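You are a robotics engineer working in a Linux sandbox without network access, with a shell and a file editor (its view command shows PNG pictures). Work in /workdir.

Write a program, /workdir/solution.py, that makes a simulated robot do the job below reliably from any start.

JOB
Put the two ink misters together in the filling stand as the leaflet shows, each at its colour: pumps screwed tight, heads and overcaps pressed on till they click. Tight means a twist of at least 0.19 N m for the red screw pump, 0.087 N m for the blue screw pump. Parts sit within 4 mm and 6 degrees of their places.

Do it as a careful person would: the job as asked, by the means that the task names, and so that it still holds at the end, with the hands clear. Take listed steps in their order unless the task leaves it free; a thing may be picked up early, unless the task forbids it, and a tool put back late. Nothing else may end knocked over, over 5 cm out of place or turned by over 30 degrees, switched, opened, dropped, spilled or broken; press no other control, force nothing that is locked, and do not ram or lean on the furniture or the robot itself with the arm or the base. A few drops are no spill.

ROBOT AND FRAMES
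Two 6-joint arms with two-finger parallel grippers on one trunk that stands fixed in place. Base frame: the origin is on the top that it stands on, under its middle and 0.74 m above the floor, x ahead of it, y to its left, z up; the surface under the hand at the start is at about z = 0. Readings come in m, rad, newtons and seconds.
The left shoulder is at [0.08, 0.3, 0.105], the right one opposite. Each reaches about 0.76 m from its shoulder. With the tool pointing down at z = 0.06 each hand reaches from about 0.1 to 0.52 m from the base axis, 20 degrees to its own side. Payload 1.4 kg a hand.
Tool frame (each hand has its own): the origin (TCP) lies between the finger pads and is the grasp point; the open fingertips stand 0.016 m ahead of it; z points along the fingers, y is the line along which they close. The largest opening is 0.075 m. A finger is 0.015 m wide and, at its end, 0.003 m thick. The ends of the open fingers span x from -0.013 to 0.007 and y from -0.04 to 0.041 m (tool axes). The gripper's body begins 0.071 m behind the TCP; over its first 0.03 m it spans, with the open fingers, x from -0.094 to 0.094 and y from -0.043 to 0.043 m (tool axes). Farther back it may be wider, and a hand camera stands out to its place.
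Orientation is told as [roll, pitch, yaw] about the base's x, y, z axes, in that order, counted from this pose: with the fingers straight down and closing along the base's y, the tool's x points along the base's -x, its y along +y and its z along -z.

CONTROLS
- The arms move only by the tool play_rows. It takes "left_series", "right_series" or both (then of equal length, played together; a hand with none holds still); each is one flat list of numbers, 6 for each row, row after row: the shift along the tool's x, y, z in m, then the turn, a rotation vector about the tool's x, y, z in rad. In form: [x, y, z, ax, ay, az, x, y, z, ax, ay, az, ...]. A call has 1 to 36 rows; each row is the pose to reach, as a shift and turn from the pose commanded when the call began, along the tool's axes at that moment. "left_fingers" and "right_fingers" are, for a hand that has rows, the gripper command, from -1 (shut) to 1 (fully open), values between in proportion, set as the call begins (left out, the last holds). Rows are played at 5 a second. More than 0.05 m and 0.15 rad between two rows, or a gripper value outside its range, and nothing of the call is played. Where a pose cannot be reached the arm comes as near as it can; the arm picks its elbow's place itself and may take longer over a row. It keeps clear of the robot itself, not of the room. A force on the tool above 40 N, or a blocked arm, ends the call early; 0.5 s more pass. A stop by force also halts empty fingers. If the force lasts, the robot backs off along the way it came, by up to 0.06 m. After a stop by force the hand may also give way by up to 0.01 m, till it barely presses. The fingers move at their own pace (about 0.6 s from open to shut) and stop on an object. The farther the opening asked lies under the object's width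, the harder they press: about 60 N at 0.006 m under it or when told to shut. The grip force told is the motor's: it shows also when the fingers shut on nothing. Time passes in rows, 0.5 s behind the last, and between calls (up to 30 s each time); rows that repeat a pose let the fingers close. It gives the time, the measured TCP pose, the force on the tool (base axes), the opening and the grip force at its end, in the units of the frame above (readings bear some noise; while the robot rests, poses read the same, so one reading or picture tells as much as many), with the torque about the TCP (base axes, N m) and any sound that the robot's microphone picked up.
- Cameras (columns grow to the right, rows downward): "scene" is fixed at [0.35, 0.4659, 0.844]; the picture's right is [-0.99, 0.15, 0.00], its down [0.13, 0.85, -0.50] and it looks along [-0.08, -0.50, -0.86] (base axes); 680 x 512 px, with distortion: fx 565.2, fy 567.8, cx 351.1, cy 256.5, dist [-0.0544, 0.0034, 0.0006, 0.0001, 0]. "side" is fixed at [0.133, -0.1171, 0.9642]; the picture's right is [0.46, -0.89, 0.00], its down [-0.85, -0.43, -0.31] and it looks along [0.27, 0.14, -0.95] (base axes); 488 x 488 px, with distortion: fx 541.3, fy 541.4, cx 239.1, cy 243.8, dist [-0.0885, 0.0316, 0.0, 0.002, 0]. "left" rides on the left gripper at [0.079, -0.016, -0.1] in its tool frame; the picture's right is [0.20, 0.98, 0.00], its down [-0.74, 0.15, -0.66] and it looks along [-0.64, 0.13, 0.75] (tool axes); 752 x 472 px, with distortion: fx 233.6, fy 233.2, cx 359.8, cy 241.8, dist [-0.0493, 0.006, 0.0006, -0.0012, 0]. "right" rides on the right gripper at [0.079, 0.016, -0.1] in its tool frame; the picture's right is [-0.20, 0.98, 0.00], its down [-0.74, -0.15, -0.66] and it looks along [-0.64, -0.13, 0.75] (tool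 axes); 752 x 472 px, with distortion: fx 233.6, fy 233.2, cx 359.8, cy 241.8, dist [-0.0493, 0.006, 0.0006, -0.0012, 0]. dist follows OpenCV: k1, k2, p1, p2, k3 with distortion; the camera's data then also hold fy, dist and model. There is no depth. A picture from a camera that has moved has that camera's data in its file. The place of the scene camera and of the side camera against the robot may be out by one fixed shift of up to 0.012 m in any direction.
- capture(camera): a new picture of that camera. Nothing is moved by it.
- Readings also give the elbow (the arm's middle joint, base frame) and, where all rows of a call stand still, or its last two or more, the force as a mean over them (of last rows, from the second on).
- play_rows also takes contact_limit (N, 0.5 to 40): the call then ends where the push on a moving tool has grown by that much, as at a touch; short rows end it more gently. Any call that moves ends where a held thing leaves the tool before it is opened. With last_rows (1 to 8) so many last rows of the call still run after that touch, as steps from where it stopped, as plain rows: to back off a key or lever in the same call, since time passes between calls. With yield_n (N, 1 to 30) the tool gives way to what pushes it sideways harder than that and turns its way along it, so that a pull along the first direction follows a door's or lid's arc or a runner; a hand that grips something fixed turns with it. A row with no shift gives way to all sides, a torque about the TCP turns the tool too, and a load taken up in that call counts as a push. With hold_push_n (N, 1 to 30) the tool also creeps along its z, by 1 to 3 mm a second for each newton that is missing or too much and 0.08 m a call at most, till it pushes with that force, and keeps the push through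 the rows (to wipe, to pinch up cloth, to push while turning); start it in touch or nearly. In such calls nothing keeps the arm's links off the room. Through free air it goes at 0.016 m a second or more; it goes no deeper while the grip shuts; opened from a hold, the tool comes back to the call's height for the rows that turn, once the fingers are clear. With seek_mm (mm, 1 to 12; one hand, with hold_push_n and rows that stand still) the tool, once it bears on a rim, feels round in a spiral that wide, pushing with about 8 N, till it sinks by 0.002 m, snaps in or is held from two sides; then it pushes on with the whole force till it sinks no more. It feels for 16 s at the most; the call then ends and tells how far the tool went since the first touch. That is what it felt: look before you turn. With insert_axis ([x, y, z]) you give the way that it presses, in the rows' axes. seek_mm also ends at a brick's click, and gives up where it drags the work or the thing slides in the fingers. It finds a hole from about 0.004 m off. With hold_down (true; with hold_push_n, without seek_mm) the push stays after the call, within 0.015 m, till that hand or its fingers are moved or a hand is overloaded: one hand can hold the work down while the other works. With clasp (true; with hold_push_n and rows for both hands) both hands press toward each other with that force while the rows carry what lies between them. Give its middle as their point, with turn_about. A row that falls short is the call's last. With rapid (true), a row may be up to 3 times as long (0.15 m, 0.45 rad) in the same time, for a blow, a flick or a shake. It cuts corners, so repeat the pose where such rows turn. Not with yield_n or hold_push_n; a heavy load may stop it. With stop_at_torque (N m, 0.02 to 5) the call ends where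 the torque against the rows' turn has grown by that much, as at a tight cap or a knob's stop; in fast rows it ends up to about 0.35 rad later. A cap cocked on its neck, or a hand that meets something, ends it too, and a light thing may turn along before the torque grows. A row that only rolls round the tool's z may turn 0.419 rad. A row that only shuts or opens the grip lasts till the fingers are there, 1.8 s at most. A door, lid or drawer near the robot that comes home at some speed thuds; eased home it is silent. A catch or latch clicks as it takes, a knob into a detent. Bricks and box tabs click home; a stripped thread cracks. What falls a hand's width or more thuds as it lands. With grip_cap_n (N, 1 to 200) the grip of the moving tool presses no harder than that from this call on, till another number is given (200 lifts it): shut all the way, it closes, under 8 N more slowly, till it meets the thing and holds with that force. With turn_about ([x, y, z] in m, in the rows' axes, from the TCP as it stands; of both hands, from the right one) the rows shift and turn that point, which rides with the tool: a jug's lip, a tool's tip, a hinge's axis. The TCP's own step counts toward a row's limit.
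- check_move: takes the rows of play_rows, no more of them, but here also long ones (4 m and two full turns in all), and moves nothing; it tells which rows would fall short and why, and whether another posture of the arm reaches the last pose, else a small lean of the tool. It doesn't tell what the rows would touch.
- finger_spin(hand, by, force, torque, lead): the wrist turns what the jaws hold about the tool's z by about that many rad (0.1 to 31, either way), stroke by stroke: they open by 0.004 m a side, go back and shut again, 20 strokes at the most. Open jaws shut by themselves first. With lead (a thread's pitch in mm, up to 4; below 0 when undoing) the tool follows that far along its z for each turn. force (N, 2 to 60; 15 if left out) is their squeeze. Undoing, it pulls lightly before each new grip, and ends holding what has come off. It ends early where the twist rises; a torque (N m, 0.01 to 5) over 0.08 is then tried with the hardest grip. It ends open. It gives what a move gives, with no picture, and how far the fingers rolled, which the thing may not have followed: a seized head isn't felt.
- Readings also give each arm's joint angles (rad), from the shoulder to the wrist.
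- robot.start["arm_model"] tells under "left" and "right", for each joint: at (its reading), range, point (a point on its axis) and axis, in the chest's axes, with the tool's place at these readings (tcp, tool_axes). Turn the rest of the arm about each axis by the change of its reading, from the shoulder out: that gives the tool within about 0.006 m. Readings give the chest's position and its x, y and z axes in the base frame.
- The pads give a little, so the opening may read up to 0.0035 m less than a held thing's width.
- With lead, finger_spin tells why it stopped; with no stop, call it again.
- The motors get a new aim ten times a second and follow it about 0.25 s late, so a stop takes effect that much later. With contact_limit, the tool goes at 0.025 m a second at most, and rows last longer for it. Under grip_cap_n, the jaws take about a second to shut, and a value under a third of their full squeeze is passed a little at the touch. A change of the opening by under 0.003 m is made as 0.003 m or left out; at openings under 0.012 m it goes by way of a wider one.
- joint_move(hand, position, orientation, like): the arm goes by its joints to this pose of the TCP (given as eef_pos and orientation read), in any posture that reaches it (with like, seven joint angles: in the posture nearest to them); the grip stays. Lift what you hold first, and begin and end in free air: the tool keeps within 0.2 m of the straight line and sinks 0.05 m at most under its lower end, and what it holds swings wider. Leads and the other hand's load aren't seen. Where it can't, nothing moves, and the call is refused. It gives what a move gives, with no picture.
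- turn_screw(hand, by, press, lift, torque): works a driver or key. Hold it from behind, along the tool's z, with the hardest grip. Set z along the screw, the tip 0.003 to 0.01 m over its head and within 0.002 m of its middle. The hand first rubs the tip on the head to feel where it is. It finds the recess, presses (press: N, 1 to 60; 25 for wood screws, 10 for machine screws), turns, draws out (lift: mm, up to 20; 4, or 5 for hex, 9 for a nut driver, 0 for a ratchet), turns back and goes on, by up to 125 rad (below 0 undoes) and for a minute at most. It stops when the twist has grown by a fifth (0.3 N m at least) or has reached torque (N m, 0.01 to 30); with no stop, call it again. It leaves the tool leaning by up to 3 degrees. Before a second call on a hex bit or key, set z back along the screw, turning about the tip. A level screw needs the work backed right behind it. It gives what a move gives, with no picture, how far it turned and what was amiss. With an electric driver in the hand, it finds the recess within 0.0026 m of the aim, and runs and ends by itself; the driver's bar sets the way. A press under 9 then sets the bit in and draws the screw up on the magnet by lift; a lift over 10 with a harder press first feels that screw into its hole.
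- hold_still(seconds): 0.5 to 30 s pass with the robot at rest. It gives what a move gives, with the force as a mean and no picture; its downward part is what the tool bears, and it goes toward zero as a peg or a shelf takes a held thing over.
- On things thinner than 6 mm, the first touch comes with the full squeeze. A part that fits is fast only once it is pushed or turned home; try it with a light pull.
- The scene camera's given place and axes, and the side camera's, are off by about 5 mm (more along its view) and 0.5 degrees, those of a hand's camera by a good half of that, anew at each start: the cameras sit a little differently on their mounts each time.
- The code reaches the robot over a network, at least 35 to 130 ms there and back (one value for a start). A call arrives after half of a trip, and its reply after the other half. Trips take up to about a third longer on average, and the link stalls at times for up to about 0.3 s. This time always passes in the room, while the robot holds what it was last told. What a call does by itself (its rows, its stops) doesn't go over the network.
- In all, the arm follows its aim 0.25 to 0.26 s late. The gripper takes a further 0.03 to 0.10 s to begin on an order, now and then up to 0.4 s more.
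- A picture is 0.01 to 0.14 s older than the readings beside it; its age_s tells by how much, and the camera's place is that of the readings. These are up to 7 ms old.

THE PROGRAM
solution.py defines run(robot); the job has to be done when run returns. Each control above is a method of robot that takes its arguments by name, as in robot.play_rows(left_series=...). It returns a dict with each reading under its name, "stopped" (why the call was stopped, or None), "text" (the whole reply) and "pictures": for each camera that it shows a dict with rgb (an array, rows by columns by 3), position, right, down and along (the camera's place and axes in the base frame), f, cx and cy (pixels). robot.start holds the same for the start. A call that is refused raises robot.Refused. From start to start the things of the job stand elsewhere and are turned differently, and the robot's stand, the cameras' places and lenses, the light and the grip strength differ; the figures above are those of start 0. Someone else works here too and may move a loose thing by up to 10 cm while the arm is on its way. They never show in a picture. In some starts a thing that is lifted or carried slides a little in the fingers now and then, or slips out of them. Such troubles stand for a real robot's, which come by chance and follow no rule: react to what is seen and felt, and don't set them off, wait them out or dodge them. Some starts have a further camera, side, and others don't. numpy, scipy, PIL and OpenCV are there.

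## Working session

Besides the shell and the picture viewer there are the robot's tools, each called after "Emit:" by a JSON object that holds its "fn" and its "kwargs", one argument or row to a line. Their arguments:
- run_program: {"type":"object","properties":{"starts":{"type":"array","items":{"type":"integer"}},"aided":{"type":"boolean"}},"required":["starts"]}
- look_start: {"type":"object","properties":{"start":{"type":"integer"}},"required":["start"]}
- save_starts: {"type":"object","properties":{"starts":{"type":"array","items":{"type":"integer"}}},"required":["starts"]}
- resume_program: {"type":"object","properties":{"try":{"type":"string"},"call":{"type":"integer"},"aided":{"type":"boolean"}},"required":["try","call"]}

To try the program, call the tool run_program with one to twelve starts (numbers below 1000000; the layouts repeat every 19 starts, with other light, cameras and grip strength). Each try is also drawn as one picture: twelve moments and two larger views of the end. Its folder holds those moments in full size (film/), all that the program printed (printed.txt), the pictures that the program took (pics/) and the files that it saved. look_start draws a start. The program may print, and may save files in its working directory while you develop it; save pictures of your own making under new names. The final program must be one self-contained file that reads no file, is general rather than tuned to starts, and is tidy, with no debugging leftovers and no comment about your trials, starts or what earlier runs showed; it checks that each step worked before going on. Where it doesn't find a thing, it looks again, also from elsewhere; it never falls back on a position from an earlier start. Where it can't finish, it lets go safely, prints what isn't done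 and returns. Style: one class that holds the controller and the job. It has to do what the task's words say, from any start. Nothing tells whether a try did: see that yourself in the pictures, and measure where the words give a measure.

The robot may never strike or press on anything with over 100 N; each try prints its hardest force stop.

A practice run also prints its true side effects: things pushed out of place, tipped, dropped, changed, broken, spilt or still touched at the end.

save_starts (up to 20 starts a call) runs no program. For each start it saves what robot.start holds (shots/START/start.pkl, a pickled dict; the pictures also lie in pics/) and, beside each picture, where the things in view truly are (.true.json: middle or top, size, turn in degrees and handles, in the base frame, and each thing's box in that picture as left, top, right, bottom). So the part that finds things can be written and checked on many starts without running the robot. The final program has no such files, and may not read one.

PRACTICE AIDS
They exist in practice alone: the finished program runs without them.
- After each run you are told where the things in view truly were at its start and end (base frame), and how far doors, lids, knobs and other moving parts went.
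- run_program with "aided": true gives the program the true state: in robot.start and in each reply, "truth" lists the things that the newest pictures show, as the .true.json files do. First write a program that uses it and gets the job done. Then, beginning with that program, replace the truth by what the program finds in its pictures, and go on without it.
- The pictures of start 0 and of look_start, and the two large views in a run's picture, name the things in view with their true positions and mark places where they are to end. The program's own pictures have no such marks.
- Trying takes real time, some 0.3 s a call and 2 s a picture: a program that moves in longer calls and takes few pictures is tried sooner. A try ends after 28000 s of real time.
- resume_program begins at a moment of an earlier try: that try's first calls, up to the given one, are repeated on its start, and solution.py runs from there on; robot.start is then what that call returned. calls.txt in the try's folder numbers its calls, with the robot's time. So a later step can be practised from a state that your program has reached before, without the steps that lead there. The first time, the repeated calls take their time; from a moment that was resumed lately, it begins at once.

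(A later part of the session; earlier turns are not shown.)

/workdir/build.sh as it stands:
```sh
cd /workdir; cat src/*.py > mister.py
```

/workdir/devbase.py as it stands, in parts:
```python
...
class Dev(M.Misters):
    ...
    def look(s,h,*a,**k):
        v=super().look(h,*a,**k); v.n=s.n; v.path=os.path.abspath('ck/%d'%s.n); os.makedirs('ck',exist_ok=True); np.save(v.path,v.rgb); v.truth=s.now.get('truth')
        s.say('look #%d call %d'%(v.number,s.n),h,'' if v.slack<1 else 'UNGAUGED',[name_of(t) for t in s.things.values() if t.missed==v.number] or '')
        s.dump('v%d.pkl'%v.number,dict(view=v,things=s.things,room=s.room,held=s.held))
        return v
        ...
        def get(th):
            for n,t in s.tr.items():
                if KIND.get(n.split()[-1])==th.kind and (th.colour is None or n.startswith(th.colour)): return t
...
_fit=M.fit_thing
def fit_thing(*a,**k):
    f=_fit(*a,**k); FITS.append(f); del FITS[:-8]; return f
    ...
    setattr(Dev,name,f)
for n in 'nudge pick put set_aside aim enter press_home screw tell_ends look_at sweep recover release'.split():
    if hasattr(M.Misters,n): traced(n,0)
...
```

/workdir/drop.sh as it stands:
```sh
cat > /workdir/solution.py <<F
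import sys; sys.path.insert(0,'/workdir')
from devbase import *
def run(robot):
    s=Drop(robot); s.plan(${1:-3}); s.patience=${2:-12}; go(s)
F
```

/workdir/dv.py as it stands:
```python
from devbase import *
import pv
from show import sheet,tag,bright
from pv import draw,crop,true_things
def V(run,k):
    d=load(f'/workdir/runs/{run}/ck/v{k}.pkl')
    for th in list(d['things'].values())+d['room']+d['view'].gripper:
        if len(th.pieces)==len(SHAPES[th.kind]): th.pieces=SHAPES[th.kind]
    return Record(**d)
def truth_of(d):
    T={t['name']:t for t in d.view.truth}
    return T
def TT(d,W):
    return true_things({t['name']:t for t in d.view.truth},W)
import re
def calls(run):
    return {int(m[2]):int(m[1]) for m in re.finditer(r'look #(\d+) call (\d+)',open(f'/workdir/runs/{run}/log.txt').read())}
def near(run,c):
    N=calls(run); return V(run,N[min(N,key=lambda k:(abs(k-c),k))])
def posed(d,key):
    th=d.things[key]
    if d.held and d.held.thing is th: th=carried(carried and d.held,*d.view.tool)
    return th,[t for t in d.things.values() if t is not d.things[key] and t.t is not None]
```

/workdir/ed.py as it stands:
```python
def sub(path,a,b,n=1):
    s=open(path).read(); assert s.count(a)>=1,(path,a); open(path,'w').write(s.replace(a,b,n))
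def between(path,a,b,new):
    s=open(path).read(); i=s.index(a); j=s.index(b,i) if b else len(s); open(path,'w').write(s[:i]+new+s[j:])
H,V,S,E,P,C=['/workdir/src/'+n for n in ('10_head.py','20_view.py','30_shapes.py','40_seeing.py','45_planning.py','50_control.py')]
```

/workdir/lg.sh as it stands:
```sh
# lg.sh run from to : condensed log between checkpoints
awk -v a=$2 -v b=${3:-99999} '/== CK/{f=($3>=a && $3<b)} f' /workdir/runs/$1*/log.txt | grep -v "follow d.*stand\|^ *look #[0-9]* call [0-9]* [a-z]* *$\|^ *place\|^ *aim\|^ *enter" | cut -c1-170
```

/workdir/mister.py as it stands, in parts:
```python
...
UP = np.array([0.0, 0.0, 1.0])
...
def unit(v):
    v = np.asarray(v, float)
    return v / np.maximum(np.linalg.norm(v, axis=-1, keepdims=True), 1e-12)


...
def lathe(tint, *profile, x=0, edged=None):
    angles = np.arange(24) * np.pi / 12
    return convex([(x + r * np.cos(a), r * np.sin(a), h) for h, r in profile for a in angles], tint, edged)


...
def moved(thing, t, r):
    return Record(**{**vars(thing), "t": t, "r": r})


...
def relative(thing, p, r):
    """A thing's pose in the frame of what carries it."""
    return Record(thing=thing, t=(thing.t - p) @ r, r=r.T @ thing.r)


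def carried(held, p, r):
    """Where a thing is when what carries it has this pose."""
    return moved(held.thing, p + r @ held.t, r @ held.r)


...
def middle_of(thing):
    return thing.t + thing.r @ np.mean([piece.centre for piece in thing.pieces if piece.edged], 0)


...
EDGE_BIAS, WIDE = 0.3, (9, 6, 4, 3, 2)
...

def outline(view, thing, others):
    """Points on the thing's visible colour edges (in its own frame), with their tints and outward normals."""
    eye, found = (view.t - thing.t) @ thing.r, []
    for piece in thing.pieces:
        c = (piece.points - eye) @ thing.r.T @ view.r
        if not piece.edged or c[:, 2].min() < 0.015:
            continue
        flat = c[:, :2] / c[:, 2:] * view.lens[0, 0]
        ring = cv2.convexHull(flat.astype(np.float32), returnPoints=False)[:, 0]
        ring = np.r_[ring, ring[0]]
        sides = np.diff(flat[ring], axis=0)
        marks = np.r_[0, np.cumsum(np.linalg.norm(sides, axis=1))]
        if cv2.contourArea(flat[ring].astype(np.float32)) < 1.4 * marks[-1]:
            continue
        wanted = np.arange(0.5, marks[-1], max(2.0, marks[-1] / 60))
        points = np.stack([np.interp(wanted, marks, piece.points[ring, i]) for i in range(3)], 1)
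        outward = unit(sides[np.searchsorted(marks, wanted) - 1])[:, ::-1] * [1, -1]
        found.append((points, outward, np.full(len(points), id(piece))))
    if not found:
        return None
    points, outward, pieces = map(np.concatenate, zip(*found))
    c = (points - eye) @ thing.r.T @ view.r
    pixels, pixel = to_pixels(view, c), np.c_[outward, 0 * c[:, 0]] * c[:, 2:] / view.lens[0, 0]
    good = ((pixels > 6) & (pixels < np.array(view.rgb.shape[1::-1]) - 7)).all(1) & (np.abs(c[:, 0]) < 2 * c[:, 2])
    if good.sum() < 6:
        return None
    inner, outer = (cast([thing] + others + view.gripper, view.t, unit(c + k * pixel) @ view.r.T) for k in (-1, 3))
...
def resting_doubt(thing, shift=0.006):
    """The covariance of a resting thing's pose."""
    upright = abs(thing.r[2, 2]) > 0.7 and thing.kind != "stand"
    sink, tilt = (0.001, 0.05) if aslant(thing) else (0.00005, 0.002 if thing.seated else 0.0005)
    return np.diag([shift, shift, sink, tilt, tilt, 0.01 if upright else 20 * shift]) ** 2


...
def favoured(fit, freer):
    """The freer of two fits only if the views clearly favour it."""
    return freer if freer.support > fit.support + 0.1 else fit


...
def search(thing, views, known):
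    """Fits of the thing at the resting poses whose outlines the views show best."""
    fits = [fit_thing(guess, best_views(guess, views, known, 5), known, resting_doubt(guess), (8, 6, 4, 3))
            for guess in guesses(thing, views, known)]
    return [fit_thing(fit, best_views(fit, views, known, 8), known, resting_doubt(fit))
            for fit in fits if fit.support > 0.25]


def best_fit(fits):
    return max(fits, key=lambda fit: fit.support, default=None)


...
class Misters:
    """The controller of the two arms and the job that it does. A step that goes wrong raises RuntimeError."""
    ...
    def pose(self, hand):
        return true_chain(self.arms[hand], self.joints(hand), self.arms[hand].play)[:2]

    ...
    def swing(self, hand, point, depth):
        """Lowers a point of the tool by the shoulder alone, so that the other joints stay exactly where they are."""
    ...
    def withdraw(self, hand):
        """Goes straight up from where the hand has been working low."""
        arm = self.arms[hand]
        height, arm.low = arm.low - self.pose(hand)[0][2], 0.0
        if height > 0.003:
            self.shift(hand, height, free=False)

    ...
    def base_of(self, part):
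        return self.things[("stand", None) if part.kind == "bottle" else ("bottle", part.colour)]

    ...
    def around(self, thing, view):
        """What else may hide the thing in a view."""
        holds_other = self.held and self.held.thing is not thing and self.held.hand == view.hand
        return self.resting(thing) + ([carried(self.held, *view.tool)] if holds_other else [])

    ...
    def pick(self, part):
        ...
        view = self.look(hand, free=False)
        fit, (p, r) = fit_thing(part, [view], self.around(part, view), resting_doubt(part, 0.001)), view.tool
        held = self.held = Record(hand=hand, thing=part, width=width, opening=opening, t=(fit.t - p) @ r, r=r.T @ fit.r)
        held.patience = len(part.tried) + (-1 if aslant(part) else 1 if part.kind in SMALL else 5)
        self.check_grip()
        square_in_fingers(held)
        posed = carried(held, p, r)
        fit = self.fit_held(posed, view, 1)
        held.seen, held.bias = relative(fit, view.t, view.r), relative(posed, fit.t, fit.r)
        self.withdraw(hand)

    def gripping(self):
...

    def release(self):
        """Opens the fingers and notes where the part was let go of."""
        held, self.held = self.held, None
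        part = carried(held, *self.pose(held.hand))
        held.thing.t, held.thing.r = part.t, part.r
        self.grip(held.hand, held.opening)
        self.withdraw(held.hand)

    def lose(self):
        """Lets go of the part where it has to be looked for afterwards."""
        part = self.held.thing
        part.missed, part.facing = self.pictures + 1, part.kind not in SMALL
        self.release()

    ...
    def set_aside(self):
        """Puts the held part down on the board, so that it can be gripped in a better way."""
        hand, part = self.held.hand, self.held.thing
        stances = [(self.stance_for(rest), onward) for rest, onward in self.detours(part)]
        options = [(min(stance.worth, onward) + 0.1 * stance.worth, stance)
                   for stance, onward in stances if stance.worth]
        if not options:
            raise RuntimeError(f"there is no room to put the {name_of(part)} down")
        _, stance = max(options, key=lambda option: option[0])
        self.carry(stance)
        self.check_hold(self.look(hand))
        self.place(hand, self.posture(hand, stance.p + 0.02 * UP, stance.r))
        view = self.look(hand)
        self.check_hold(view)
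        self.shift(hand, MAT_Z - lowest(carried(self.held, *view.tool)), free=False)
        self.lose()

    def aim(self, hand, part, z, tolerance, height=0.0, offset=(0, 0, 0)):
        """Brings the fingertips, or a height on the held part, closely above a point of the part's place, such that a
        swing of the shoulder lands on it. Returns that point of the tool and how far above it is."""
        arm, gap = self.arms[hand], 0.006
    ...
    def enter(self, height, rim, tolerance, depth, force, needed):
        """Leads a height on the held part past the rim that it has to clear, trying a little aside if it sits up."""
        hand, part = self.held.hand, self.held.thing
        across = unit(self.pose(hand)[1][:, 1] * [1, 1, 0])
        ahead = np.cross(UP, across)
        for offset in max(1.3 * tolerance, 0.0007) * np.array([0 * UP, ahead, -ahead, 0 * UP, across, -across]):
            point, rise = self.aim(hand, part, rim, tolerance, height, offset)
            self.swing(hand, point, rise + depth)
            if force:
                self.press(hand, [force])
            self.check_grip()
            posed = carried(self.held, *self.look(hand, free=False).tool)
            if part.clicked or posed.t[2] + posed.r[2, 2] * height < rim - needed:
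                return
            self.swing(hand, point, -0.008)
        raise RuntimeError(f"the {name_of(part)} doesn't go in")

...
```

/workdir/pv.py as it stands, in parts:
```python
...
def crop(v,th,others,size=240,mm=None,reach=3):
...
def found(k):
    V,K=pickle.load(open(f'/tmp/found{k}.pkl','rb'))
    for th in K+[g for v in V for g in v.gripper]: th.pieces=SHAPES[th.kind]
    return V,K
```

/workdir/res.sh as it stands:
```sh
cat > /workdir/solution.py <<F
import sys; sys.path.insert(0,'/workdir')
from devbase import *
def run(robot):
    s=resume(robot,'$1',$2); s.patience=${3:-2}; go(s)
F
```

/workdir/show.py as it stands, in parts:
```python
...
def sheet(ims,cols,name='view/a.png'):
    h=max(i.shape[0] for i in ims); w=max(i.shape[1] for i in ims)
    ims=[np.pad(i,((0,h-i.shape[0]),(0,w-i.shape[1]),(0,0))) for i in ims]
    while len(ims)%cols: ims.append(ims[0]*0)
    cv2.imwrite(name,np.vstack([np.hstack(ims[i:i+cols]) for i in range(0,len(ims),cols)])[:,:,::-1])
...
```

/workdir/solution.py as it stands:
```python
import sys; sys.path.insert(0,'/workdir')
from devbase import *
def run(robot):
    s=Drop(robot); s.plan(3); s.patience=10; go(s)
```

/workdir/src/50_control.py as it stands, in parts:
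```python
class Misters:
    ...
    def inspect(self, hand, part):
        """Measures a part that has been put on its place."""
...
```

```bash
cd /workdir && cp mister.py /tmp/mister_old.py && cat > /tmp/x.py <<'E'
from ed import *
sub(E,'''def outline(view, thing, others):
    """Points on the thing's visible colour edges (in its own frame), with their tints and outward normals."""
''','''def glancing(piece, points, eye):
    """Which points lie on the far rim of an end that is seen so flatly that it mirrors and loses its tint."""
    sights, offsets = unit(eye - points), points - piece.centre
    ends = np.sign(offsets[:, 2]) * (np.abs(offsets[:, 2]) > np.ptp(piece.points[:, 2]) / 2 - 0.0013)
    return (0 < ends * sights[:, 2]) & (ends * sights[:, 2] < 0.55) & ((offsets * sights)[:, :2].sum(1) < -0.002)


def outline(view, thing, others):
    """Points on the thing's visible colour edges (in its own frame), with their tints and outward normals. A bottle's
    lower body counts only where it is nearer than its shoulder."""
''')
sub(E,'''        if not piece.edged or c[:, 2].min() < 0.015:
''','''        if not (piece.edged or piece.tint and eye[2] < 0.045) or c[:, 2].min() < 0.015:
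''')
sub(E,'''        found.append((points, outward, np.full(len(points), id(piece))))
''','''        kept = ~glancing(piece, points, eye) | (thing.kind in ("bottle", "stand"))
        found.append((points[kept], outward[kept], np.full(kept.sum(), id(piece))))
''')
sub(C,'''            self.swing(hand, point, -0.008)
        raise''','''            if self.tug(point):
                return
        raise''')
sub(C,'''    def release(self):
''','''    def tug(self, point):
        """Lifts the held part a little. If its bottle comes along, it has caught, and both are lowered again."""
        hand, base = self.held.hand, self.base_of(self.held.thing)
        self.swing(hand, point, -0.008)
        if base.kind == "stand":
            return False
        view = self.look(hand, free=False)
        resting, *lifted = (fit_thing(moved(base, base.t + rise * UP, base.r), [view], self.around(base, view),
                                      resting_doubt(base, 0.0004)) for rise in (0, 0.005, 0.008))
        caught = favoured(resting, best_fit(lifted)) is not resting
        if caught:
            self.swing(hand, point, 0.009)
        return caught

    def take_up(self):
        """Draws the hand back with the held part; one that has caught on its bottle is left there."""
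        held, part, home = self.held, self.held.thing, self.home(self.held.thing)
        away = np.linalg.norm(carried(held, *self.pose(held.hand)).t - home.t)
        if part.kind != "bottle" and away < 0.008 and self.tug(held.t):
            self.release()
            part.t, part.r = home.t, home.r
        self.withdraw(held.hand)

    def release(self):
''')
sub(C,'''        held.seen, held.bias = relative(fit, view.t, view.r), relative(posed, fit.t, fit.r)
        self.withdraw(hand)
''','''        held.seen, held.bias = relative(fit, view.t, view.r), relative(posed, fit.t, fit.r)
        self.take_up()
''')
sub(C,'''            self.lose()
        for hand, arm in self.arms.items():
            if arm.low and not self.held:''','''            self.lose()
        elif self.held:
            self.take_up()
        for hand, arm in self.arms.items():
            if arm.low and not self.held:''')
sub('/workdir/devbase.py',"'nudge pick put","'tug nudge pick put")
E
sh py /tmp/x.py && sh build.sh && cat > /tmp/x.py <<'E'
from dv import *
import glob
def shell(d):
    s=M.Misters.__new__(M.Misters); s.room=d.room; s.things=d.things; s.held=d.held; return s
for run in sorted(glob.glob('/workdir/runs/0[345]*')):
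    name=os.path.basename(run)
    if name[:3] in('030','031','038','039') or not os.path.exists(run+'/log.txt'): continue
    L=open(run+'/log.txt').read().split('\n')
    for i,l in enumerate(L):
        if re.match(r'\s*swing \d+ .* -0.008 ',l):
            m=re.search(r'look #(\d+)',' '.join(L[i+1:i+3]))
            if not m: continue
            try: d=V(name,int(m[1]))
            except Exception as e: continue
            if not d.held or d.held.thing.kind=='bottle': continue
            s=shell(d); base=s.base_of(d.held.thing); v=d.view
            f=[fit_thing(moved(base,base.t+rise*UP,base.r),[v],s.around(base,v),resting_doubt(base,0.0004)) for rise in (0,0.005,0.008)]
            print(name[:3],name[9:],d.held.thing.kind[0],' '.join('%.0f'%(100*x.support) for x in f),end=' | ')
print()
ims=[]
for k in (31,32,33,34,39,45,36,40):
    d=V('052_start29',k); th,o=posed(d,('bottle','blue'))
    if k==31: th=V('052_start29',32).things['bottle','blue']
    f=fit_thing(th,[d.view],o+d.room,resting_doubt(th,0.001)); print(k,'%.2f/%d'%(f.support,f.expected),(f.t-th.t)*1000)
    ims.append(crop(d.view,f,o+d.room,size=370))
sheet(ims,4)
E
sh py /tmp/x.py
```

```text
032 2 p 87 37 21 | 032 2 p 88 41 22 | 032 2 p 87 43 21 | 034 4 p 87 31 15 | 034 4 p 87 30 15 | 034 4 p 90 34 19 | 034 4 p 89 34 19 | 034 4 p 89 32 19 | 034 4 p 87 29 15 | 034 6 p 85 50 25 | 034 6 p 88 35 20 | 034 6 p 86 41 19 | 034 6 p 88 45 24 | 034 7 c 41 76 54 | 034 8 c 85 61 32 | 044 1 c 78 42 30 | 044 1 c 78 41 31 | 044 1 c 78 41 31 | 044 1 c 79 42 32 | 044 1 c 79 40 31 | 044 1 c 68 70 30 | 044 10 p 76 27 12 | 044 10 c 72 18 11 | 044 15 c 72 54 39 | 044 15 c 67 52 39 | 044 15 c 65 49 37 | 044 15 c 66 51 38 | 044 15 c 68 48 34 | 044 15 c 66 49 34 | 044 15 c 64 45 35 | 044 15 c 72 54 34 | 044 15 c 65 50 35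 | 044 15 c 70 50 31 | 044 9 c 79 67 53 | 044 9 c 78 69 52 | 044 9 c 80 67 52 | 044 9 c 76 66 53 | 044 9 c 75 68 53 | 044 9 c 80 74 58 | 044 9 c 78 69 52 | 044 9 c 79 76 58 | 044 9 c 78 74 55 | 044 9 c 80 69 52 | 044 9 c 75 28 18 | 044 9 c 77 27 18 | 044 9 c 74 27 17 | 044 9 c 75 26 18 | 044 9 c 74 27 16 | 044 9 c 78 30 20 | 044 9 c 76 27 19 | 044 9 c 74 27 18 | 044 9 c 76 28 18 | 044 9 c 77 29 20 | 044 9 c 77 21 12 | 046 19 p 87 47 16 | 046 21 p 78 77 73 | 046 26 p 87 49 18 | 046 26 p 86 50 20 | 046 26 p 90 47 19 | 046 26 p 89 47 17 | 047 26 p 86 32 20 | 047 26 p 87 32 20 | 051 27 p 86 42 20 | 051 27 p 88 40 20 | 051 27 p 89 43 21 | 051 28 p 85 20 12 | 052 30 p 13 52 82 | 052 31 p 86 26 16 | 052 31 p 87 29 17 | 052 31 p 73 29 17 | 
31 0.78/126 [-0.08  0.01  0.  ]
32 0.76/119 [ 0.71 -0.3  -0.01]
33 0.73/121 [ 0.53 -0.16 -0.01]
34 0.48/119 [ 1.17  0.43 -0.01]
39 0.33/114 [ 1.04 -0.05  0.01]
45 0.36/105 [1.32 0.14 0.01]
36 0.79/119 [ 0.38 -0.05 -0.  ]
40 0.85/121 [0.18 0.06 0.  ]
```

View /workdir/view/a.png

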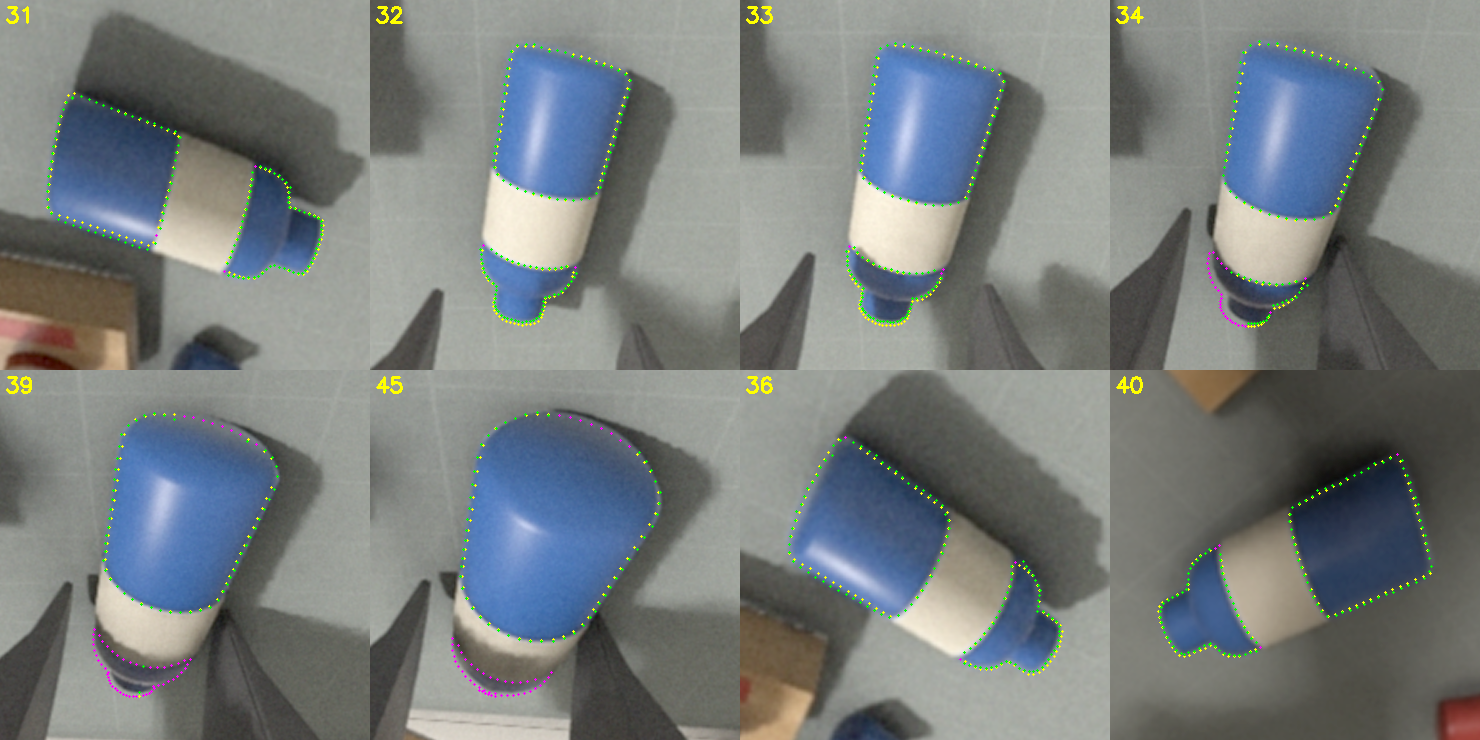

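```bash
cd /workdir && cat > /tmp/x.py <<'E'
from dv import *
import inspect
src0=inspect.getsource(M.outline)
for prof in ([(0,17),(33.4,17)],[(0,15),(0.6,16.2),(2,17),(33.4,17)],[(0,13.5),(1,15.8),(3.5,17),(33.4,17)],[(0,12),(1.5,15.3),(5,17),(33.4,17)]):
  for gl in (0,1):
    src=src0.replace('(thing.kind in ("bottle", "stand"))','(thing.kind in ("bottle", "stand") and piece.edged)') if gl else src0
    exec(src,vars(M)); SHAPES['bottle'][0]=lathe('ink',*prof,edged=False); out=[]
    for k in (31,32,33,34,39,45,36,40):
        d=V('052_start29',k); th,o=posed(d,('bottle','blue'))
        if k==31: th=V('052_start29',32).things['bottle','blue']
        f=fit_thing(th,[d.view],o+d.room,resting_doubt(th,0.001)); out.append('%.2f/%d %.1f'%(f.support,f.expected,np.linalg.norm(f.t-th.t)*1000))
    print(prof[0],gl,' | '.join(out))
print([np.round((V('052_start29',k).view.t-th.t)@th.r*1000) for k in (31,32,33,34,39,45,36,40)])
E
sh py /tmp/x.py
```

```text
(0, 17) 0 0.78/126 0.1 | 0.76/119 0.8 | 0.73/121 0.6 | 0.48/119 1.2 | 0.33/114 1.0 | 0.36/105 1.3 | 0.79/119 0.4 | 0.85/121 0.2
(0, 17) 1 0.78/126 0.1 | 0.76/104 0.5 | 0.72/106 0.4 | 0.48/103 0.8 | 0.33/96 0.7 | 0.34/86 1.0 | 0.79/102 0.3 | 0.84/106 0.4
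(0, 15) 0 0.79/126 0.2 | 0.77/119 0.6 | 0.72/121 0.5 | 0.51/119 1.2 | 0.35/114 0.9 | 0.32/106 0.3 | 0.80/119 0.3 | 0.85/121 0.1
(0, 15) 1 0.79/126 0.2 | 0.77/104 0.5 | 0.71/106 0.4 | 0.48/104 0.8 | 0.33/96 0.7 | 0.32/88 0.5 | 0.79/104 0.4 | 0.86/107 0.4
(0, 13.5) 0 0.77/126 0.3 | 0.76/119 0.6 | 0.71/121 0.6 | 0.51/119 1.2 | 0.33/114 1.0 | 0.26/106 0.2 | 0.78/119 0.5 | 0.83/121 0.1
(0, 13.5) 1 0.77/126 0.3 | 0.76/104 0.5 | 0.71/106 0.4 | 0.48/103 0.9 | 0.32/97 0.6 | 0.30/87 0.6 | 0.78/104 0.4 | 0.85/108 0.3
(0, 12) 0 0.75/126 0.5 | 0.75/119 0.6 | 0.71/121 0.5 | 0.50/119 1.1 | 0.34/114 1.0 | 0.25/106 0.1 | 0.76/119 0.5 | 0.82/121 0.1
(0, 12) 1 0.75/126 0.5 | 0.75/105 0.5 | 0.71/107 0.3 | 0.46/105 1.0 | 0.27/104 0.2 | 0.25/106 0.1 | 0.77/105 0.4 | 0.84/110 0.3
[array([-155.,  166.,   19.]), array([-160.,  -13.,  -20.]), array([-135.,  -16.,  -18.]), array([-101.,  -16.,  -18.]), array([-87., -16., -33.]), array([-67., -16., -46.]), array([-161.,  147.,  -35.]), array([-165., -168.,  -10.])]
```

```bash
cd /workdir && cat > /tmp/x.py <<'E'
from ed import *
sub(E,'''outward normals. A bottle's
    lower body counts only where it is nearer than its shoulder."""
    eye, found = (view.t - thing.t) @ thing.r, []
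''','''outward normals. A bottle
    is known by its top; only from close behind its foot is it known by its lower body."""
    eye, found = (view.t - thing.t) @ thing.r, []
    behind = thing.kind == "bottle" and eye[2] < 0 and np.linalg.norm(eye) < 0.15
''')
sub(E,'''        if not (piece.edged or piece.tint and eye[2] < 0.045) or c[:, 2].min() < 0.015:
''','''        if piece.edged == behind or c[:, 2].min() < 0.015:
''')
sub(E,'''(thing.kind in ("bottle", "stand"))''','''(thing.kind in ("bottle", "stand") and not behind)''')
E
sh py /tmp/x.py; sh build.sh; cat > /tmp/x.py <<'E'
from dv import *
import glob,importlib.util
out=[]
for k in (31,32,33,34,38,39,44,45,36,40):
    d=V('052_start29',k); th,o=posed(d,('bottle','blue'))
    if k==31: th=V('052_start29',32).things['bottle','blue']
    f=fit_thing(th,[d.view],o+d.room,resting_doubt(th,0.001)); out.append('%.2f/%d %.1f'%(f.support,f.expected,np.linalg.norm(f.t-th.t)*1000))
print(' | '.join(out))
sp=importlib.util.spec_from_file_location('old','/tmp/mister_old.py'); O=importlib.util.module_from_spec(sp); sp.loader.exec_module(O)
rows=[]
for run in sorted(glob.glob('/workdir/runs/04[46]*')+glob.glob('/workdir/runs/051*')):
    name=os.path.basename(run); L=open(run+'/log.txt').read().split('\n')
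    for i,l in enumerate(L):
        m=re.search(r'look #(\d+)',l)
        if m: last=int(m[1])
        m=re.search(r'(follow d|inspect).* (red|blue) (pump|head|cap) \[',l)
        if m:
            d=V(name,last); th=d.things.get((m[3],m[2]))
            if th is None or th.t is None: continue
            others=[t for t in d.things.values() if t is not th and t.t is not None]+d.room
            if m[1]=='inspect':
                th=moved(th,np.array(re.search(r'\[(.*?)\]',l)[1].split(),float)/1000,np.eye(3)); doubt=np.diag([0.0003, 0.0003, 0.004, 0.01, 0.01, 0.01]) ** 2; re_=WIDE
            else: doubt=resting_doubt(th,0.001); re_=(5,3,2)
            a,b=O.fit_thing(th,[d.view],others,doubt,re_),_fit(th,[d.view],others,doubt,re_) if False else M.fit_thing(th,[d.view],others,doubt,re_)
            mt=re.search(r'TRUE \[(.*?)\]',l); tz=float(mt[1].split()[2]) if mt else np.nan
            rows.append((m[1],m[3],a.support,b.support,a.expected,b.expected,np.linalg.norm(a.t-b.t)*1000,a.t[2]*1000-tz,b.t[2]*1000-tz,name,last))
for key in product(('follow d','inspect'),('pump','head','cap')):
    R=np.array([r[2:9] for r in rows if r[:2]==key],float); ch=R[:,2]!=R[:,3]
    print(key,len(R),'changed',ch.sum(),'sup mean %.2f>%.2f'%tuple(R[ch,:2].mean(0)),'5%% %.2f>%.2f'%tuple(np.percentile(R[ch,:2],5,axis=0)),'min n',R[:,2].min(),R[:,3].min(),'shift 50/95/max',np.percentile(R[ch,4],[50,95,100]).round(1),'dz sd',np.nanstd(np.clip(R[ch,5:7],-5,5),0).round(2),np.nanmean(np.clip(R[ch,5:7],-5,5),0).round(2))
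print([(r[9],r[10],r[0],r[1],'%.2f>%.2f'%r[2:4],r[5]) for r in rows if r[3]<0.55 and r[3]<r[2]-0.02])
E
sh py /tmp/x.py
```

```text
0.83/66 0.3 | 0.81/59 0.2 | 0.75/45 0.3 | 0.73/44 0.5 | 0.76/44 0.4 | 0.71/42 0.7 | 0.75/42 0.5 | 0.68/41 1.0 | 0.82/59 0.4 | 0.84/61 0.1
('follow d', 'pump') 159 changed 86 sup mean 0.77>0.84 5% 0.62>0.73 min n 29.0 16.0 shift 50/95/max [0.1 0.2 0.7] dz sd [1.03 1.04] [-0.32 -0.33]
('follow d', 'head') 166 changed 23 sup mean 0.77>0.78 5% 0.65>0.69 min n 0.0 0.0 shift 50/95/max [0.2 0.4 0.6] dz sd [0.38 0.38] [-0.33 -0.33]
('follow d', 'cap') 279 changed 152 sup mean 0.88>0.87 5% 0.81>0.81 min n 0.0 0.0 shift 50/95/max [0.1 0.3 0.7] dz sd [0.53 0.53] [0.39 0.39]
('inspect', 'pump') 337 changed 9 sup mean 0.81>0.83 5% 0.74>0.78 min n 25.0 25.0 shift 50/95/max [0.4 0.7 0.8] dz sd [0.37 0.41] [1.04 0.62]
('inspect', 'head') 41 changed 3 sup mean 0.76>0.68 5% 0.70>0.62 min n 13.0 13.0 shift 50/95/max [0.6 0.7 0.7] dz sd [0.04 0.02] [-0.6   0.03]
('inspect', 'cap') 79 changed 2 sup mean 0.87>0.78 5% 0.86>0.77 min n 30.0 30.0 shift 50/95/max [3.5 4.  4.1] dz sd [0.16 0.75] [-0.22 -3.69]
[('046_start26', 85, 'follow d', 'pump', '0.54>0.39', 16), ('046_start26', 86, 'follow d', 'pump', '0.59>0.38', 21), ('046_start26', 87, 'follow d', 'pump', '0.57>0.45', 16)]
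```

```bash
cd /workdir && cat >> /tmp/x.py <<'E'
ims=[]
for r in rows:
    if r[0]=='inspect' and r[1]!='pump' and r[4]!=r[5] or (r[9]=='046_start26' and r[10] in (85,86,87)):
        d=V(r[9],r[10]); print(r[9:],r[1],np.round(r[2:9],2))
        L=open('/workdir/runs/'+r[9]+'/log.txt').read().split('\n'); i=[i for i,l in enumerate(L) if 'look #%d '%r[10] in l][0]
        l=[l for l in L[i:i+4] if r[0] in l and r[1] in l][0]; m=re.search(r'(red|blue) (pump|head|cap) \[(.*?)\]',l); th=d.things[m[2],m[1]]
        others=[t for t in d.things.values() if t is not th and t.t is not None]+d.room
        if r[0]=='inspect': th=moved(th,np.array(m[3].split(),float)/1000,np.eye(3))
        print('  elev',unit((d.view.t-th.t)@th.r-PARTS[th.kind].length*UP)[2].round(3)*1,'%.2f'%unit((d.view.t-th.t)@th.r-PARTS[th.kind].length*UP)[2])
        ims.append(crop(d.view,th,others,size=370))
sheet(ims,4)
for name,last in [('044_start1',125),('044_start15',96),('044_start16',98),('046_start19',120),('046_start21',124),('046_start22',127),('052_start31',75)]:
    d=V(name,last); th=carried(d.held,*d.view.tool); print(name,th.kind,'%.2f'%unit((d.view.t-th.t)@th.r-(0.0215 if th.kind=='pump' else PARTS[th.kind].length)*UP)[2])
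E
sh py /tmp/x.py | tail -n +9
```

```text
('044_start1', 153) cap [ 0.85  0.77 47.   31.    2.88 -0.06 -2.94]
  elev 0.531 0.53
('044_start15', 87) head [ 0.69  0.62 33.   23.    0.57 -0.55  0.02]
  elev 0.565 0.57
('044_start18', 92) head [ 0.8   0.76 32.   22.    0.63 -0.62  0.01]
  elev 0.54 0.54
('046_start22', 130) cap [ 0.9   0.79 46.   30.    4.06 -0.38 -4.44]
  elev 0.532 0.53
('046_start25', 99) head [ 0.79  0.66 33.   27.    0.71 -0.64  0.07]
  elev 0.545 0.55
('046_start26', 85) pump [ 0.54  0.39 36.   16.    0.67 56.73 56.73]
  elev 0.458 0.46
('046_start26', 86) pump [ 0.59  0.38 35.   21.    0.62 56.73 56.73]
  elev 0.484 0.48
('046_start26', 87) pump [ 0.57  0.45 36.   16.    0.05 56.73 56.73]
  elev 0.454 0.45
044_start1 cap 0.32
044_start15 cap 0.46
044_start16 cap 0.49
046_start19 head 0.55
046_start21 cap 0.44
046_start22 cap 0.29
052_start31 pump 0.34
```

View /workdir/view/a.png

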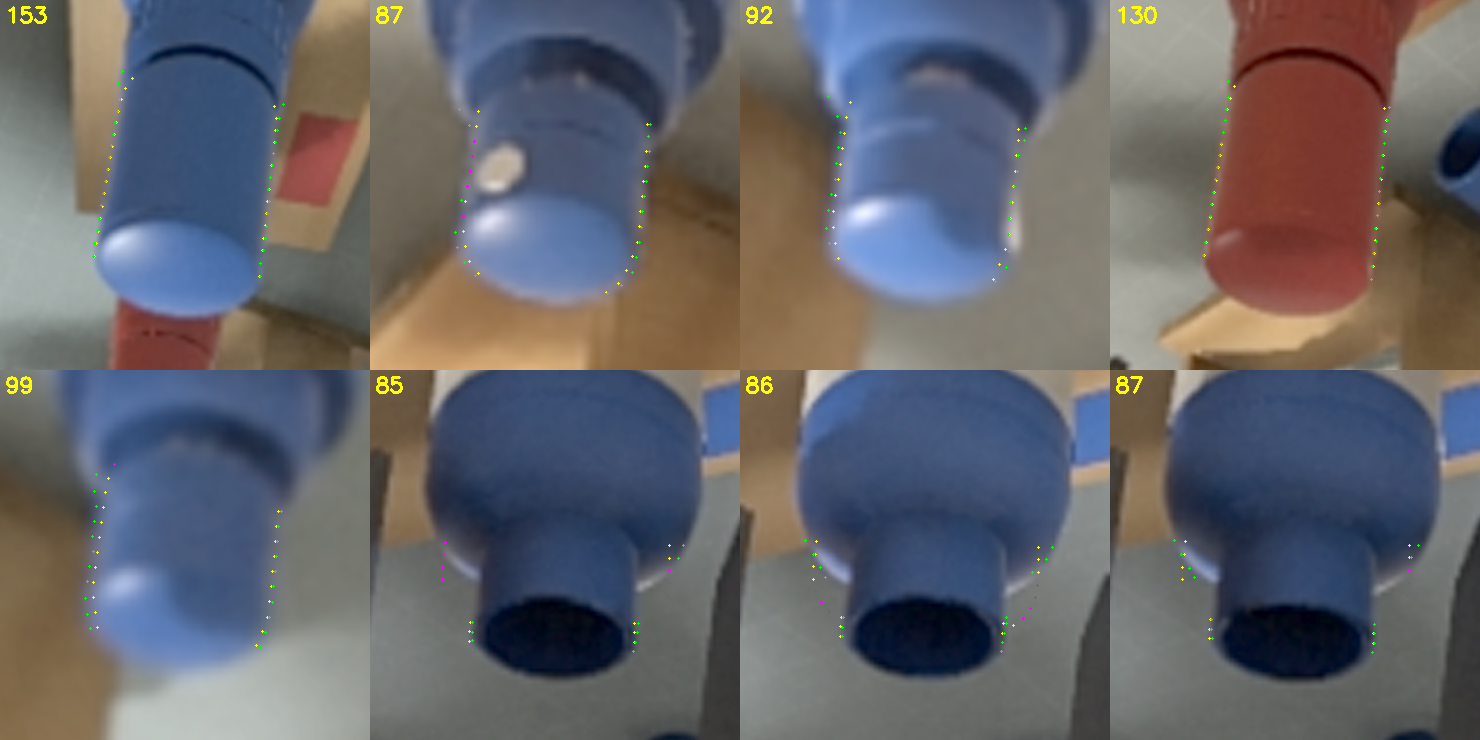

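```bash
cd /workdir && cat > /tmp/z.py <<'E'
from ed import *
sub(E,'''    """Which points lie on the far rim of an end that is seen so flatly that it mirrors and loses its tint."""''',
'''    """Which points lie on the far rim of an end that is seen so flatly that in the fingers' shade it loses its tint."""'''.replace("in the fingers' shade it loses its tint","it loses its tint in the shade"))
sub(E,'''np.linalg.norm(eye) < 0.15
''','''np.linalg.norm(eye) < 0.15
    shaded = behind or thing.kind != "bottle" and np.linalg.norm(middle_of(thing) - view.tool[0]) < 0.028
''')
sub(E,'''~glancing(piece, points, eye) | (thing.kind in ("bottle", "stand") and not behind)''','''~(shaded & glancing(piece, points, eye))''')
E
sh py /tmp/z.py; sh build.sh; sed -i '/^ims=\[\]/,$d' /tmp/x.py; (OMP_NUM_THREADS=1 sh py /tmp/hold_eval.py /tmp/v0.py > /tmp/h2.txt 2>&1 & OMP_NUM_THREADS=1 sh py /tmp/x.py; wait); diff /tmp/h1.txt /tmp/h2.txt; sed -n '/^def glancing/,/^def find_edges/p' mister.py
```

```text
0.83/66 0.3 | 0.81/59 0.2 | 0.75/45 0.3 | 0.73/44 0.5 | 0.76/44 0.4 | 0.71/42 0.7 | 0.75/42 0.5 | 0.68/41 1.0 | 0.82/59 0.4 | 0.84/61 0.1
('follow d', 'pump') 159 changed 59 sup mean 0.76>0.83 5% 0.62>0.74 min n 29.0 16.0 shift 50/95/max [0.1 0.2 0.7] dz sd [1.21 1.21] [-0.21 -0.21]
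('follow d', 'head') 166 changed 17 sup mean 0.75>0.77 5% 0.64>0.68 min n 0.0 0.0 shift 50/95/max [0.2 0.4 0.6] dz sd [0.38 0.38] [-0.33 -0.32]
('follow d', 'cap') 279 changed 50 sup mean 0.86>0.85 5% 0.73>0.80 min n 0.0 0.0 shift 50/95/max [0.1 0.3 0.4] dz sd [0.58 0.58] [0.36 0.36]
('inspect', 'pump') 337 changed 3 sup mean 0.81>0.82 5% 0.77>0.78 min n 25.0 25.0 shift 50/95/max [0.3 0.8 0.8] dz sd [0.02 0.25] [1.18 0.72]
31c31
< 046 24 bottle 3 of 3 #21 d21.7 a1 e22.8>1.3 t1>2(1) ... #23 d21.9 a1 e22.8>1.2 t0>1(0)
---
> 046 24 bottle 3 of 3 #21 d22.3 a1 e22.8>1.0 t1>2(1) ... #23 d22.6 a1 e22.8>0.9 t0>1(0)
def glancing(piece, points, eye):
    """Which points lie on the far rim of an end that is seen so flatly that it loses its tint in the shade."""
    sights, offsets = unit(eye - points), points - piece.centre
    ends = np.sign(offsets[:, 2]) * (np.abs(offsets[:, 2]) > np.ptp(piece.points[:, 2]) / 2 - 0.0013)
    return (0 < ends * sights[:, 2]) & (ends * sights[:, 2] < 0.55) & ((offsets * sights)[:, :2].sum(1) < -0.002)


def outline(view, thing, others):
    """Points on the thing's visible colour edges (in its own frame), with their tints and outward normals. A bottle
    is known by its top; only from close behind its foot is it known by its lower body."""
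    eye, found = (view.t - thing.t) @ thing.r, []
    behind = thing.kind == "bottle" and eye[2] < 0 and np.linalg.norm(eye) < 0.15
    shaded = behind or thing.kind != "bottle" and np.linalg.norm(middle_of(thing) - view.tool[0]) < 0.028
    for piece in thing.pieces:
        c = (piece.points - eye) @ thing.r.T @ view.r
        if piece.edged == behind or c[:, 2].min() < 0.015:
            continue
        flat = c[:, :2] / c[:, 2:] * view.lens[0, 0]
        ring = cv2.convexHull(flat.astype(np.float32), returnPoints=False)[:, 0]
        ring = np.r_[ring, ring[0]]
        sides = np.diff(flat[ring], axis=0)
        marks = np.r_[0, np.cumsum(np.linalg.norm(sides, axis=1))]
        if cv2.contourArea(flat[ring].astype(np.float32)) < 1.4 * marks[-1]:
            continue
        wanted = np.arange(0.5, marks[-1], max(2.0, marks[-1] / 60))
        points = np.stack([np.interp(wanted, marks, piece.points[ring, i]) for i in range(3)], 1)
        outward = unit(sides[np.searchsorted(marks, wanted) - 1])[:, ::-1] * [1, -1]
        kept = ~(shaded & glancing(piece, points, eye))
        found.append((points[kept], outward[kept], np.full(kept.sum(), id(piece))))
    if not found:
        return None
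    points, outward, pieces = map(np.concatenate, zip(*found))
    c = (points - eye) @ thing.r.T @ view.r
    pixels, pixel = to_pixels(view, c), np.c_[outward, 0 * c[:, 0]] * c[:, 2:] / view.lens[0, 0]
    good = ((pixels > 6) & (pixels < np.array(view.rgb.shape[1::-1]) - 7)).all(1) & (np.abs(c[:, 0]) < 2 * c[:, 2])
    if good.sum() < 6:
        return None
    inner, outer = (cast([thing] + others + view.gripper, view.t, unit(c + k * pixel) @ view.r.T) for k in (-1, 3))
    white = inner.tints == ""
    good &= (inner.pieces == pieces) & (outer.depths > np.linalg.norm(c, axis=1) - 0.012)
    good &= np.where(white, outer.tints == thing.colour, outer.tints != inner.tints)
    normals = unit(to_pixels(view, c + pixel[:, [1, 0, 2]] * [1, -1, 0]) - pixels)[:, ::-1] * [-1, 1]
    normals[white] *= -1
    tints = np.where(white, outer.tints, inner.tints)
    return Record(view=view, points=points[good], normals=normals[good], tints=tints[good]) if good.sum() >= 6 else None


def find_edges(edge, pixels, reach):/tmp/x.py:29: RuntimeWarning: Mean of empty slice.
  print(key,len(R),'changed',ch.sum(),'sup mean %.2f>%.2f'%tuple(R[ch,:2].mean(0)),'5%% %.2f>%.2f'%tuple(np.percentile(R[ch,:2],5,axis=0)),'min n',R[:,2].min(),R[:,3].min(),'shift 50/95/max',np.percentile(R[ch,4],[50,95,100]).round(1),'dz sd',np.nanstd(np.clip(R[ch,5:7],-5,5),0).round(2),np.nanmean(np.clip(R[ch,5:7],-5,5),0).round(2))
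numpy/_core/_methods.py:136: RuntimeWarning: invalid value encountered in divide
  ret = um.true_divide(
Traceback (most recent call last):
  File "/tmp/x.py", line 29, in <module>
    print(key,len(R),'changed',ch.sum(),'sup mean %.2f>%.2f'%tuple(R[ch,:2].mean(0)),'5%% %.2f>%.2f'%tuple(np.percentile(R[ch,:2],5,axis=0)),'min n',R[:,2].min(),R[:,3].min(),'shift 50/95/max',np.percentile(R[ch,4],[50,95,100]).round(1),'dz sd',np.nanstd(np.clip(R[ch,5:7],-5,5),0).round(2),np.nanmean(np.clip(R[ch,5:7],-5,5),0).round(2))
                                                                                                           ~~~~~~~~~~~~~^^^^^^^^^^^^^^^^^^^
IndexError: index -1 is out of bounds for axis 0 with size 0
```

```bash
cd /workdir && cat > /tmp/z.py <<'E'
from ed import *
between(C,'    def tug(self, point):','    def release(self):','''    def on_thread(self):
        """Whether the held part is a pump that is down on its bottle."""
        part = carried(self.held, *self.pose(self.held.hand))
        return part.kind == "pump" and np.linalg.norm(part.t - self.home(part).t) < 0.008

    def tug(self):
        """Lifts the held pump a little. If its bottle comes along, the thread has caught; both are lowered again."""
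        hand, bottle = self.held.hand, self.base_of(self.held.thing)
        self.swing(hand, self.held.t, -0.008)
        view = self.look(hand, free=False)
        others, doubt = self.around(bottle, view), resting_doubt(bottle, 0.0004)
        resting, *lifted = (fit_thing(moved(bottle, bottle.t + rise * UP, bottle.r), [view], others, doubt)
                            for rise in (0, 0.005, 0.008))
        caught = favoured(resting, best_fit(lifted)) is not resting
        if caught:
            self.swing(hand, self.held.t, 0.009)
        return caught

    def take_up(self):
        """Draws the hand back with the held part; a pump that has caught its thread is left there."""
        hand, part = self.held.hand, self.held.thing
        if self.on_thread() and self.tug():
            self.release()
            part.t, part.r = self.home(part).t, np.eye(3)
        self.withdraw(hand)

''')
sub(C,'''            if self.tug(point):
                return
''','''            if not self.on_thread():
                self.swing(hand, point, -0.008)
            elif self.tug():
                return
''')
E
sh py /tmp/z.py; sh build.sh; python3 -c "import mister"; awk 'length>120 {print FILENAME": "FNR}' src/*.py; sh res.sh 052_start30 288 6
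```

```text
(no output)
```

Emit:
{"fn": "resume_program", "kwargs": {
  "try": "052_start30",
  "call": 288,
  "aided": true
}}

```text
start 30: the program ran to its end; ended at 1358 s after 240 calls; force stops 0; side effects: none; picture: runs/053_start30/film.png
truly, at the start (base frame, m): filling stand middle [0.267, -0.051, 0.023], turned -91.0 degrees; red spray bottle middle [0.418, -0.02, 0.051], turned -4.0 degrees; blue spray bottle middle [0.395, 0.1, 0.051], turned -74.0 degrees; red screw pump middle [0.363, -0.325, 0.066], turned -91.0 degrees; red spray head middle [0.263, -0.236, 0.015], turned 25.0 degrees; red overcap middle [0.312, 0.134, 0.021], turned -29.0 degrees; blue screw pump middle [0.364, -0.259, 0.066], turned -91.0 degrees; blue spray head middle [0.317, -0.022, 0.015], turned -88.0 degrees; blue overcap middle [0.357, -0.097, 0.021], turned -59.0 degrees; pump rack middle [0.364, -0.292, 0.045], turned -91.0 degrees; mister project board middle [0.297, -0.051, 0.004], turned -91.0 degrees; mister leaflet middle [0.581, -0.05, 0.133], turned -89.0 degrees
truly, at the end (base frame, m): filling stand middle [0.267, -0.051, 0.023], turned -91.0 degrees; red spray bottle middle [0.277, -0.006, 0.055], turned -178.0 degrees; blue spray bottle middle [0.275, -0.097, 0.055], turned 37.0 degrees; red screw pump middle [0.277, -0.006, 0.072], turned 149.0 degrees; red spray head middle [0.277, -0.006, 0.121], turned 68.0 degrees; red overcap middle [0.277, -0.006, 0.12], turned 105.0 degrees; blue screw pump middle [0.275, -0.097, 0.072], turned 123.0 degrees; blue spray head middle [0.275, -0.097, 0.121], turned 76.0 degrees; blue overcap middle [0.275, -0.097, 0.12], turned -85.0 degrees; pump rack middle [0.364, -0.292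, 0.045], turned -91.0 degrees; mister project board middle [0.297, -0.051, 0.004], turned -91.0 degrees; mister leaflet middle [0.581, -0.05, 0.133], turned -89.0 degrees
Both misters are put together.
calls 528 t 1358
```

```bash
cd /workdir && sh lg.sh 053_start30 280 320 | cut -c1-150 | tail -22; sh drop.sh 3 10
```

```text
  grip 338 right 0 30 p [286.7 -85.1 124.8] l15 F [-0.3 -1.   0.7] Mz 0.0 op 18.6 g30
  push 339 right . 8 p [287.3 -85.8 124. ] l15 F [-0.2 -1.2 11.3] Mz 0.01 op 18.6 g30
  push 341 right . 0 p [285.3 -83.6 123.8] l14 F [-0.1 -0.7  3.3] Mz -0.01 op 18.6 g30
  grip 342 right 0.046 p [285.  -83.7 123.8] l14 F [0.8 0.9 0.9] Mz -0.03 op 45.6 g0
 stroke 343 right blue_pump . 8 -> [0.06] p [288.6 -86.8 124.7] l14 F [-1.5 -1.5 -1.9] Mz -0.04 op 45.6 g0
 follow d [ 0.2 -0.   0. ] sup 0.81 blue bottle [287.1 -84.3  12. ] t0.1 TRUE [286.1 -83.9  12. ] t0 y-169
 inspect sup 0.67/44 blue pump [287.2 -84.2  90.2] t0.1 TRUE [286.1 -83.9  90.5] t0 y57 REL 140
  grip 346 right 0 200 p [286.7 -84.2 122.3] l15 F [0.2 1.1 1.2] Mz 0.0 op 18.6 g60
  push 347 right . 21.57 p [285.3 -85.1 118.9] l14 F [ 0.8  0.1 22.4] Mz 0.04 op 18.6 g60
  push 352 right . 0 p [286.7 -83.1 121.3] l14 F [-0.4  1.   1.7] Mz -0.03 op 18.6 g60
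  grip 353 right 0.046 p [286.5 -83.3 121.3] l14 F [0.2 0.8 0.2] Mz -0.01 op 45.6 g0
 stroke 354 right blue_pump . 21.57 -> [0.05, 0.08, 0.03, 0.18] p [286.6 -87.2 122.8] l15 F [-2.1 -2.2 -0.7] Mz -0.01 op 45.6 g0
 follow d [-0.2 -0.1  0. ] sup 0.83 blue bottle [286.9 -84.4  12. ] t0.1 TRUE [286.1 -83.9  12. ] t0 y-179
 inspect sup 0.72/43 blue pump [287.  -84.4  89.3] t0.1 TRUE [286.1 -83.9  88.5] t0 y-91 REL 2
  grip 357 right 0 200 p [287.3 -84.5 121. ] l15 F [-0.8  0.5 -0.1] Mz 0.0 op 18.6 g60
  push 358 right . 21.57 p [285.9 -85.7 117.6] l15 F [-0.1 -0.5 22.3] Mz 0.03 op 18.6 g60
  push 363 right . 0 p [288.  -84.7 121.1] l15 F [ 0.1 -0.3  2.6] Mz -0.03 op 18.6 g61
  grip 364 right 0.046 p [288.1 -84.9 121.1] l15 F [ 0.5 -0.4  0.7] Mz -0.05 op 45.6 g0
 stroke 365 right blue_pump . 21.57 -> [0.24, 0.27, 0.23, 0.29] p [288.1 -87.2 123. ] l14 F [-2.  -1.1 -0.8] Mz -0.02 op 45.6 g0
 follow d [ 2.1 -0.9 -0. ] sup 0.78 blue bottle [289.  -85.4  12. ] t0.1 TRUE [289.1 -84.9  12. ] t0 y36
 inspect sup 0.76/43 blue pump [289.2 -85.3  89.7] t0.1 TRUE [289.1 -84.9  88.5] t0 y122 REL 0
 glide 367 err [-0.2  0.1 -0.2] p [288.  -87.1 158.2] l15 F [-1.6 -0.5 -1.6] Mz 0.05 op 45.6 g0
```

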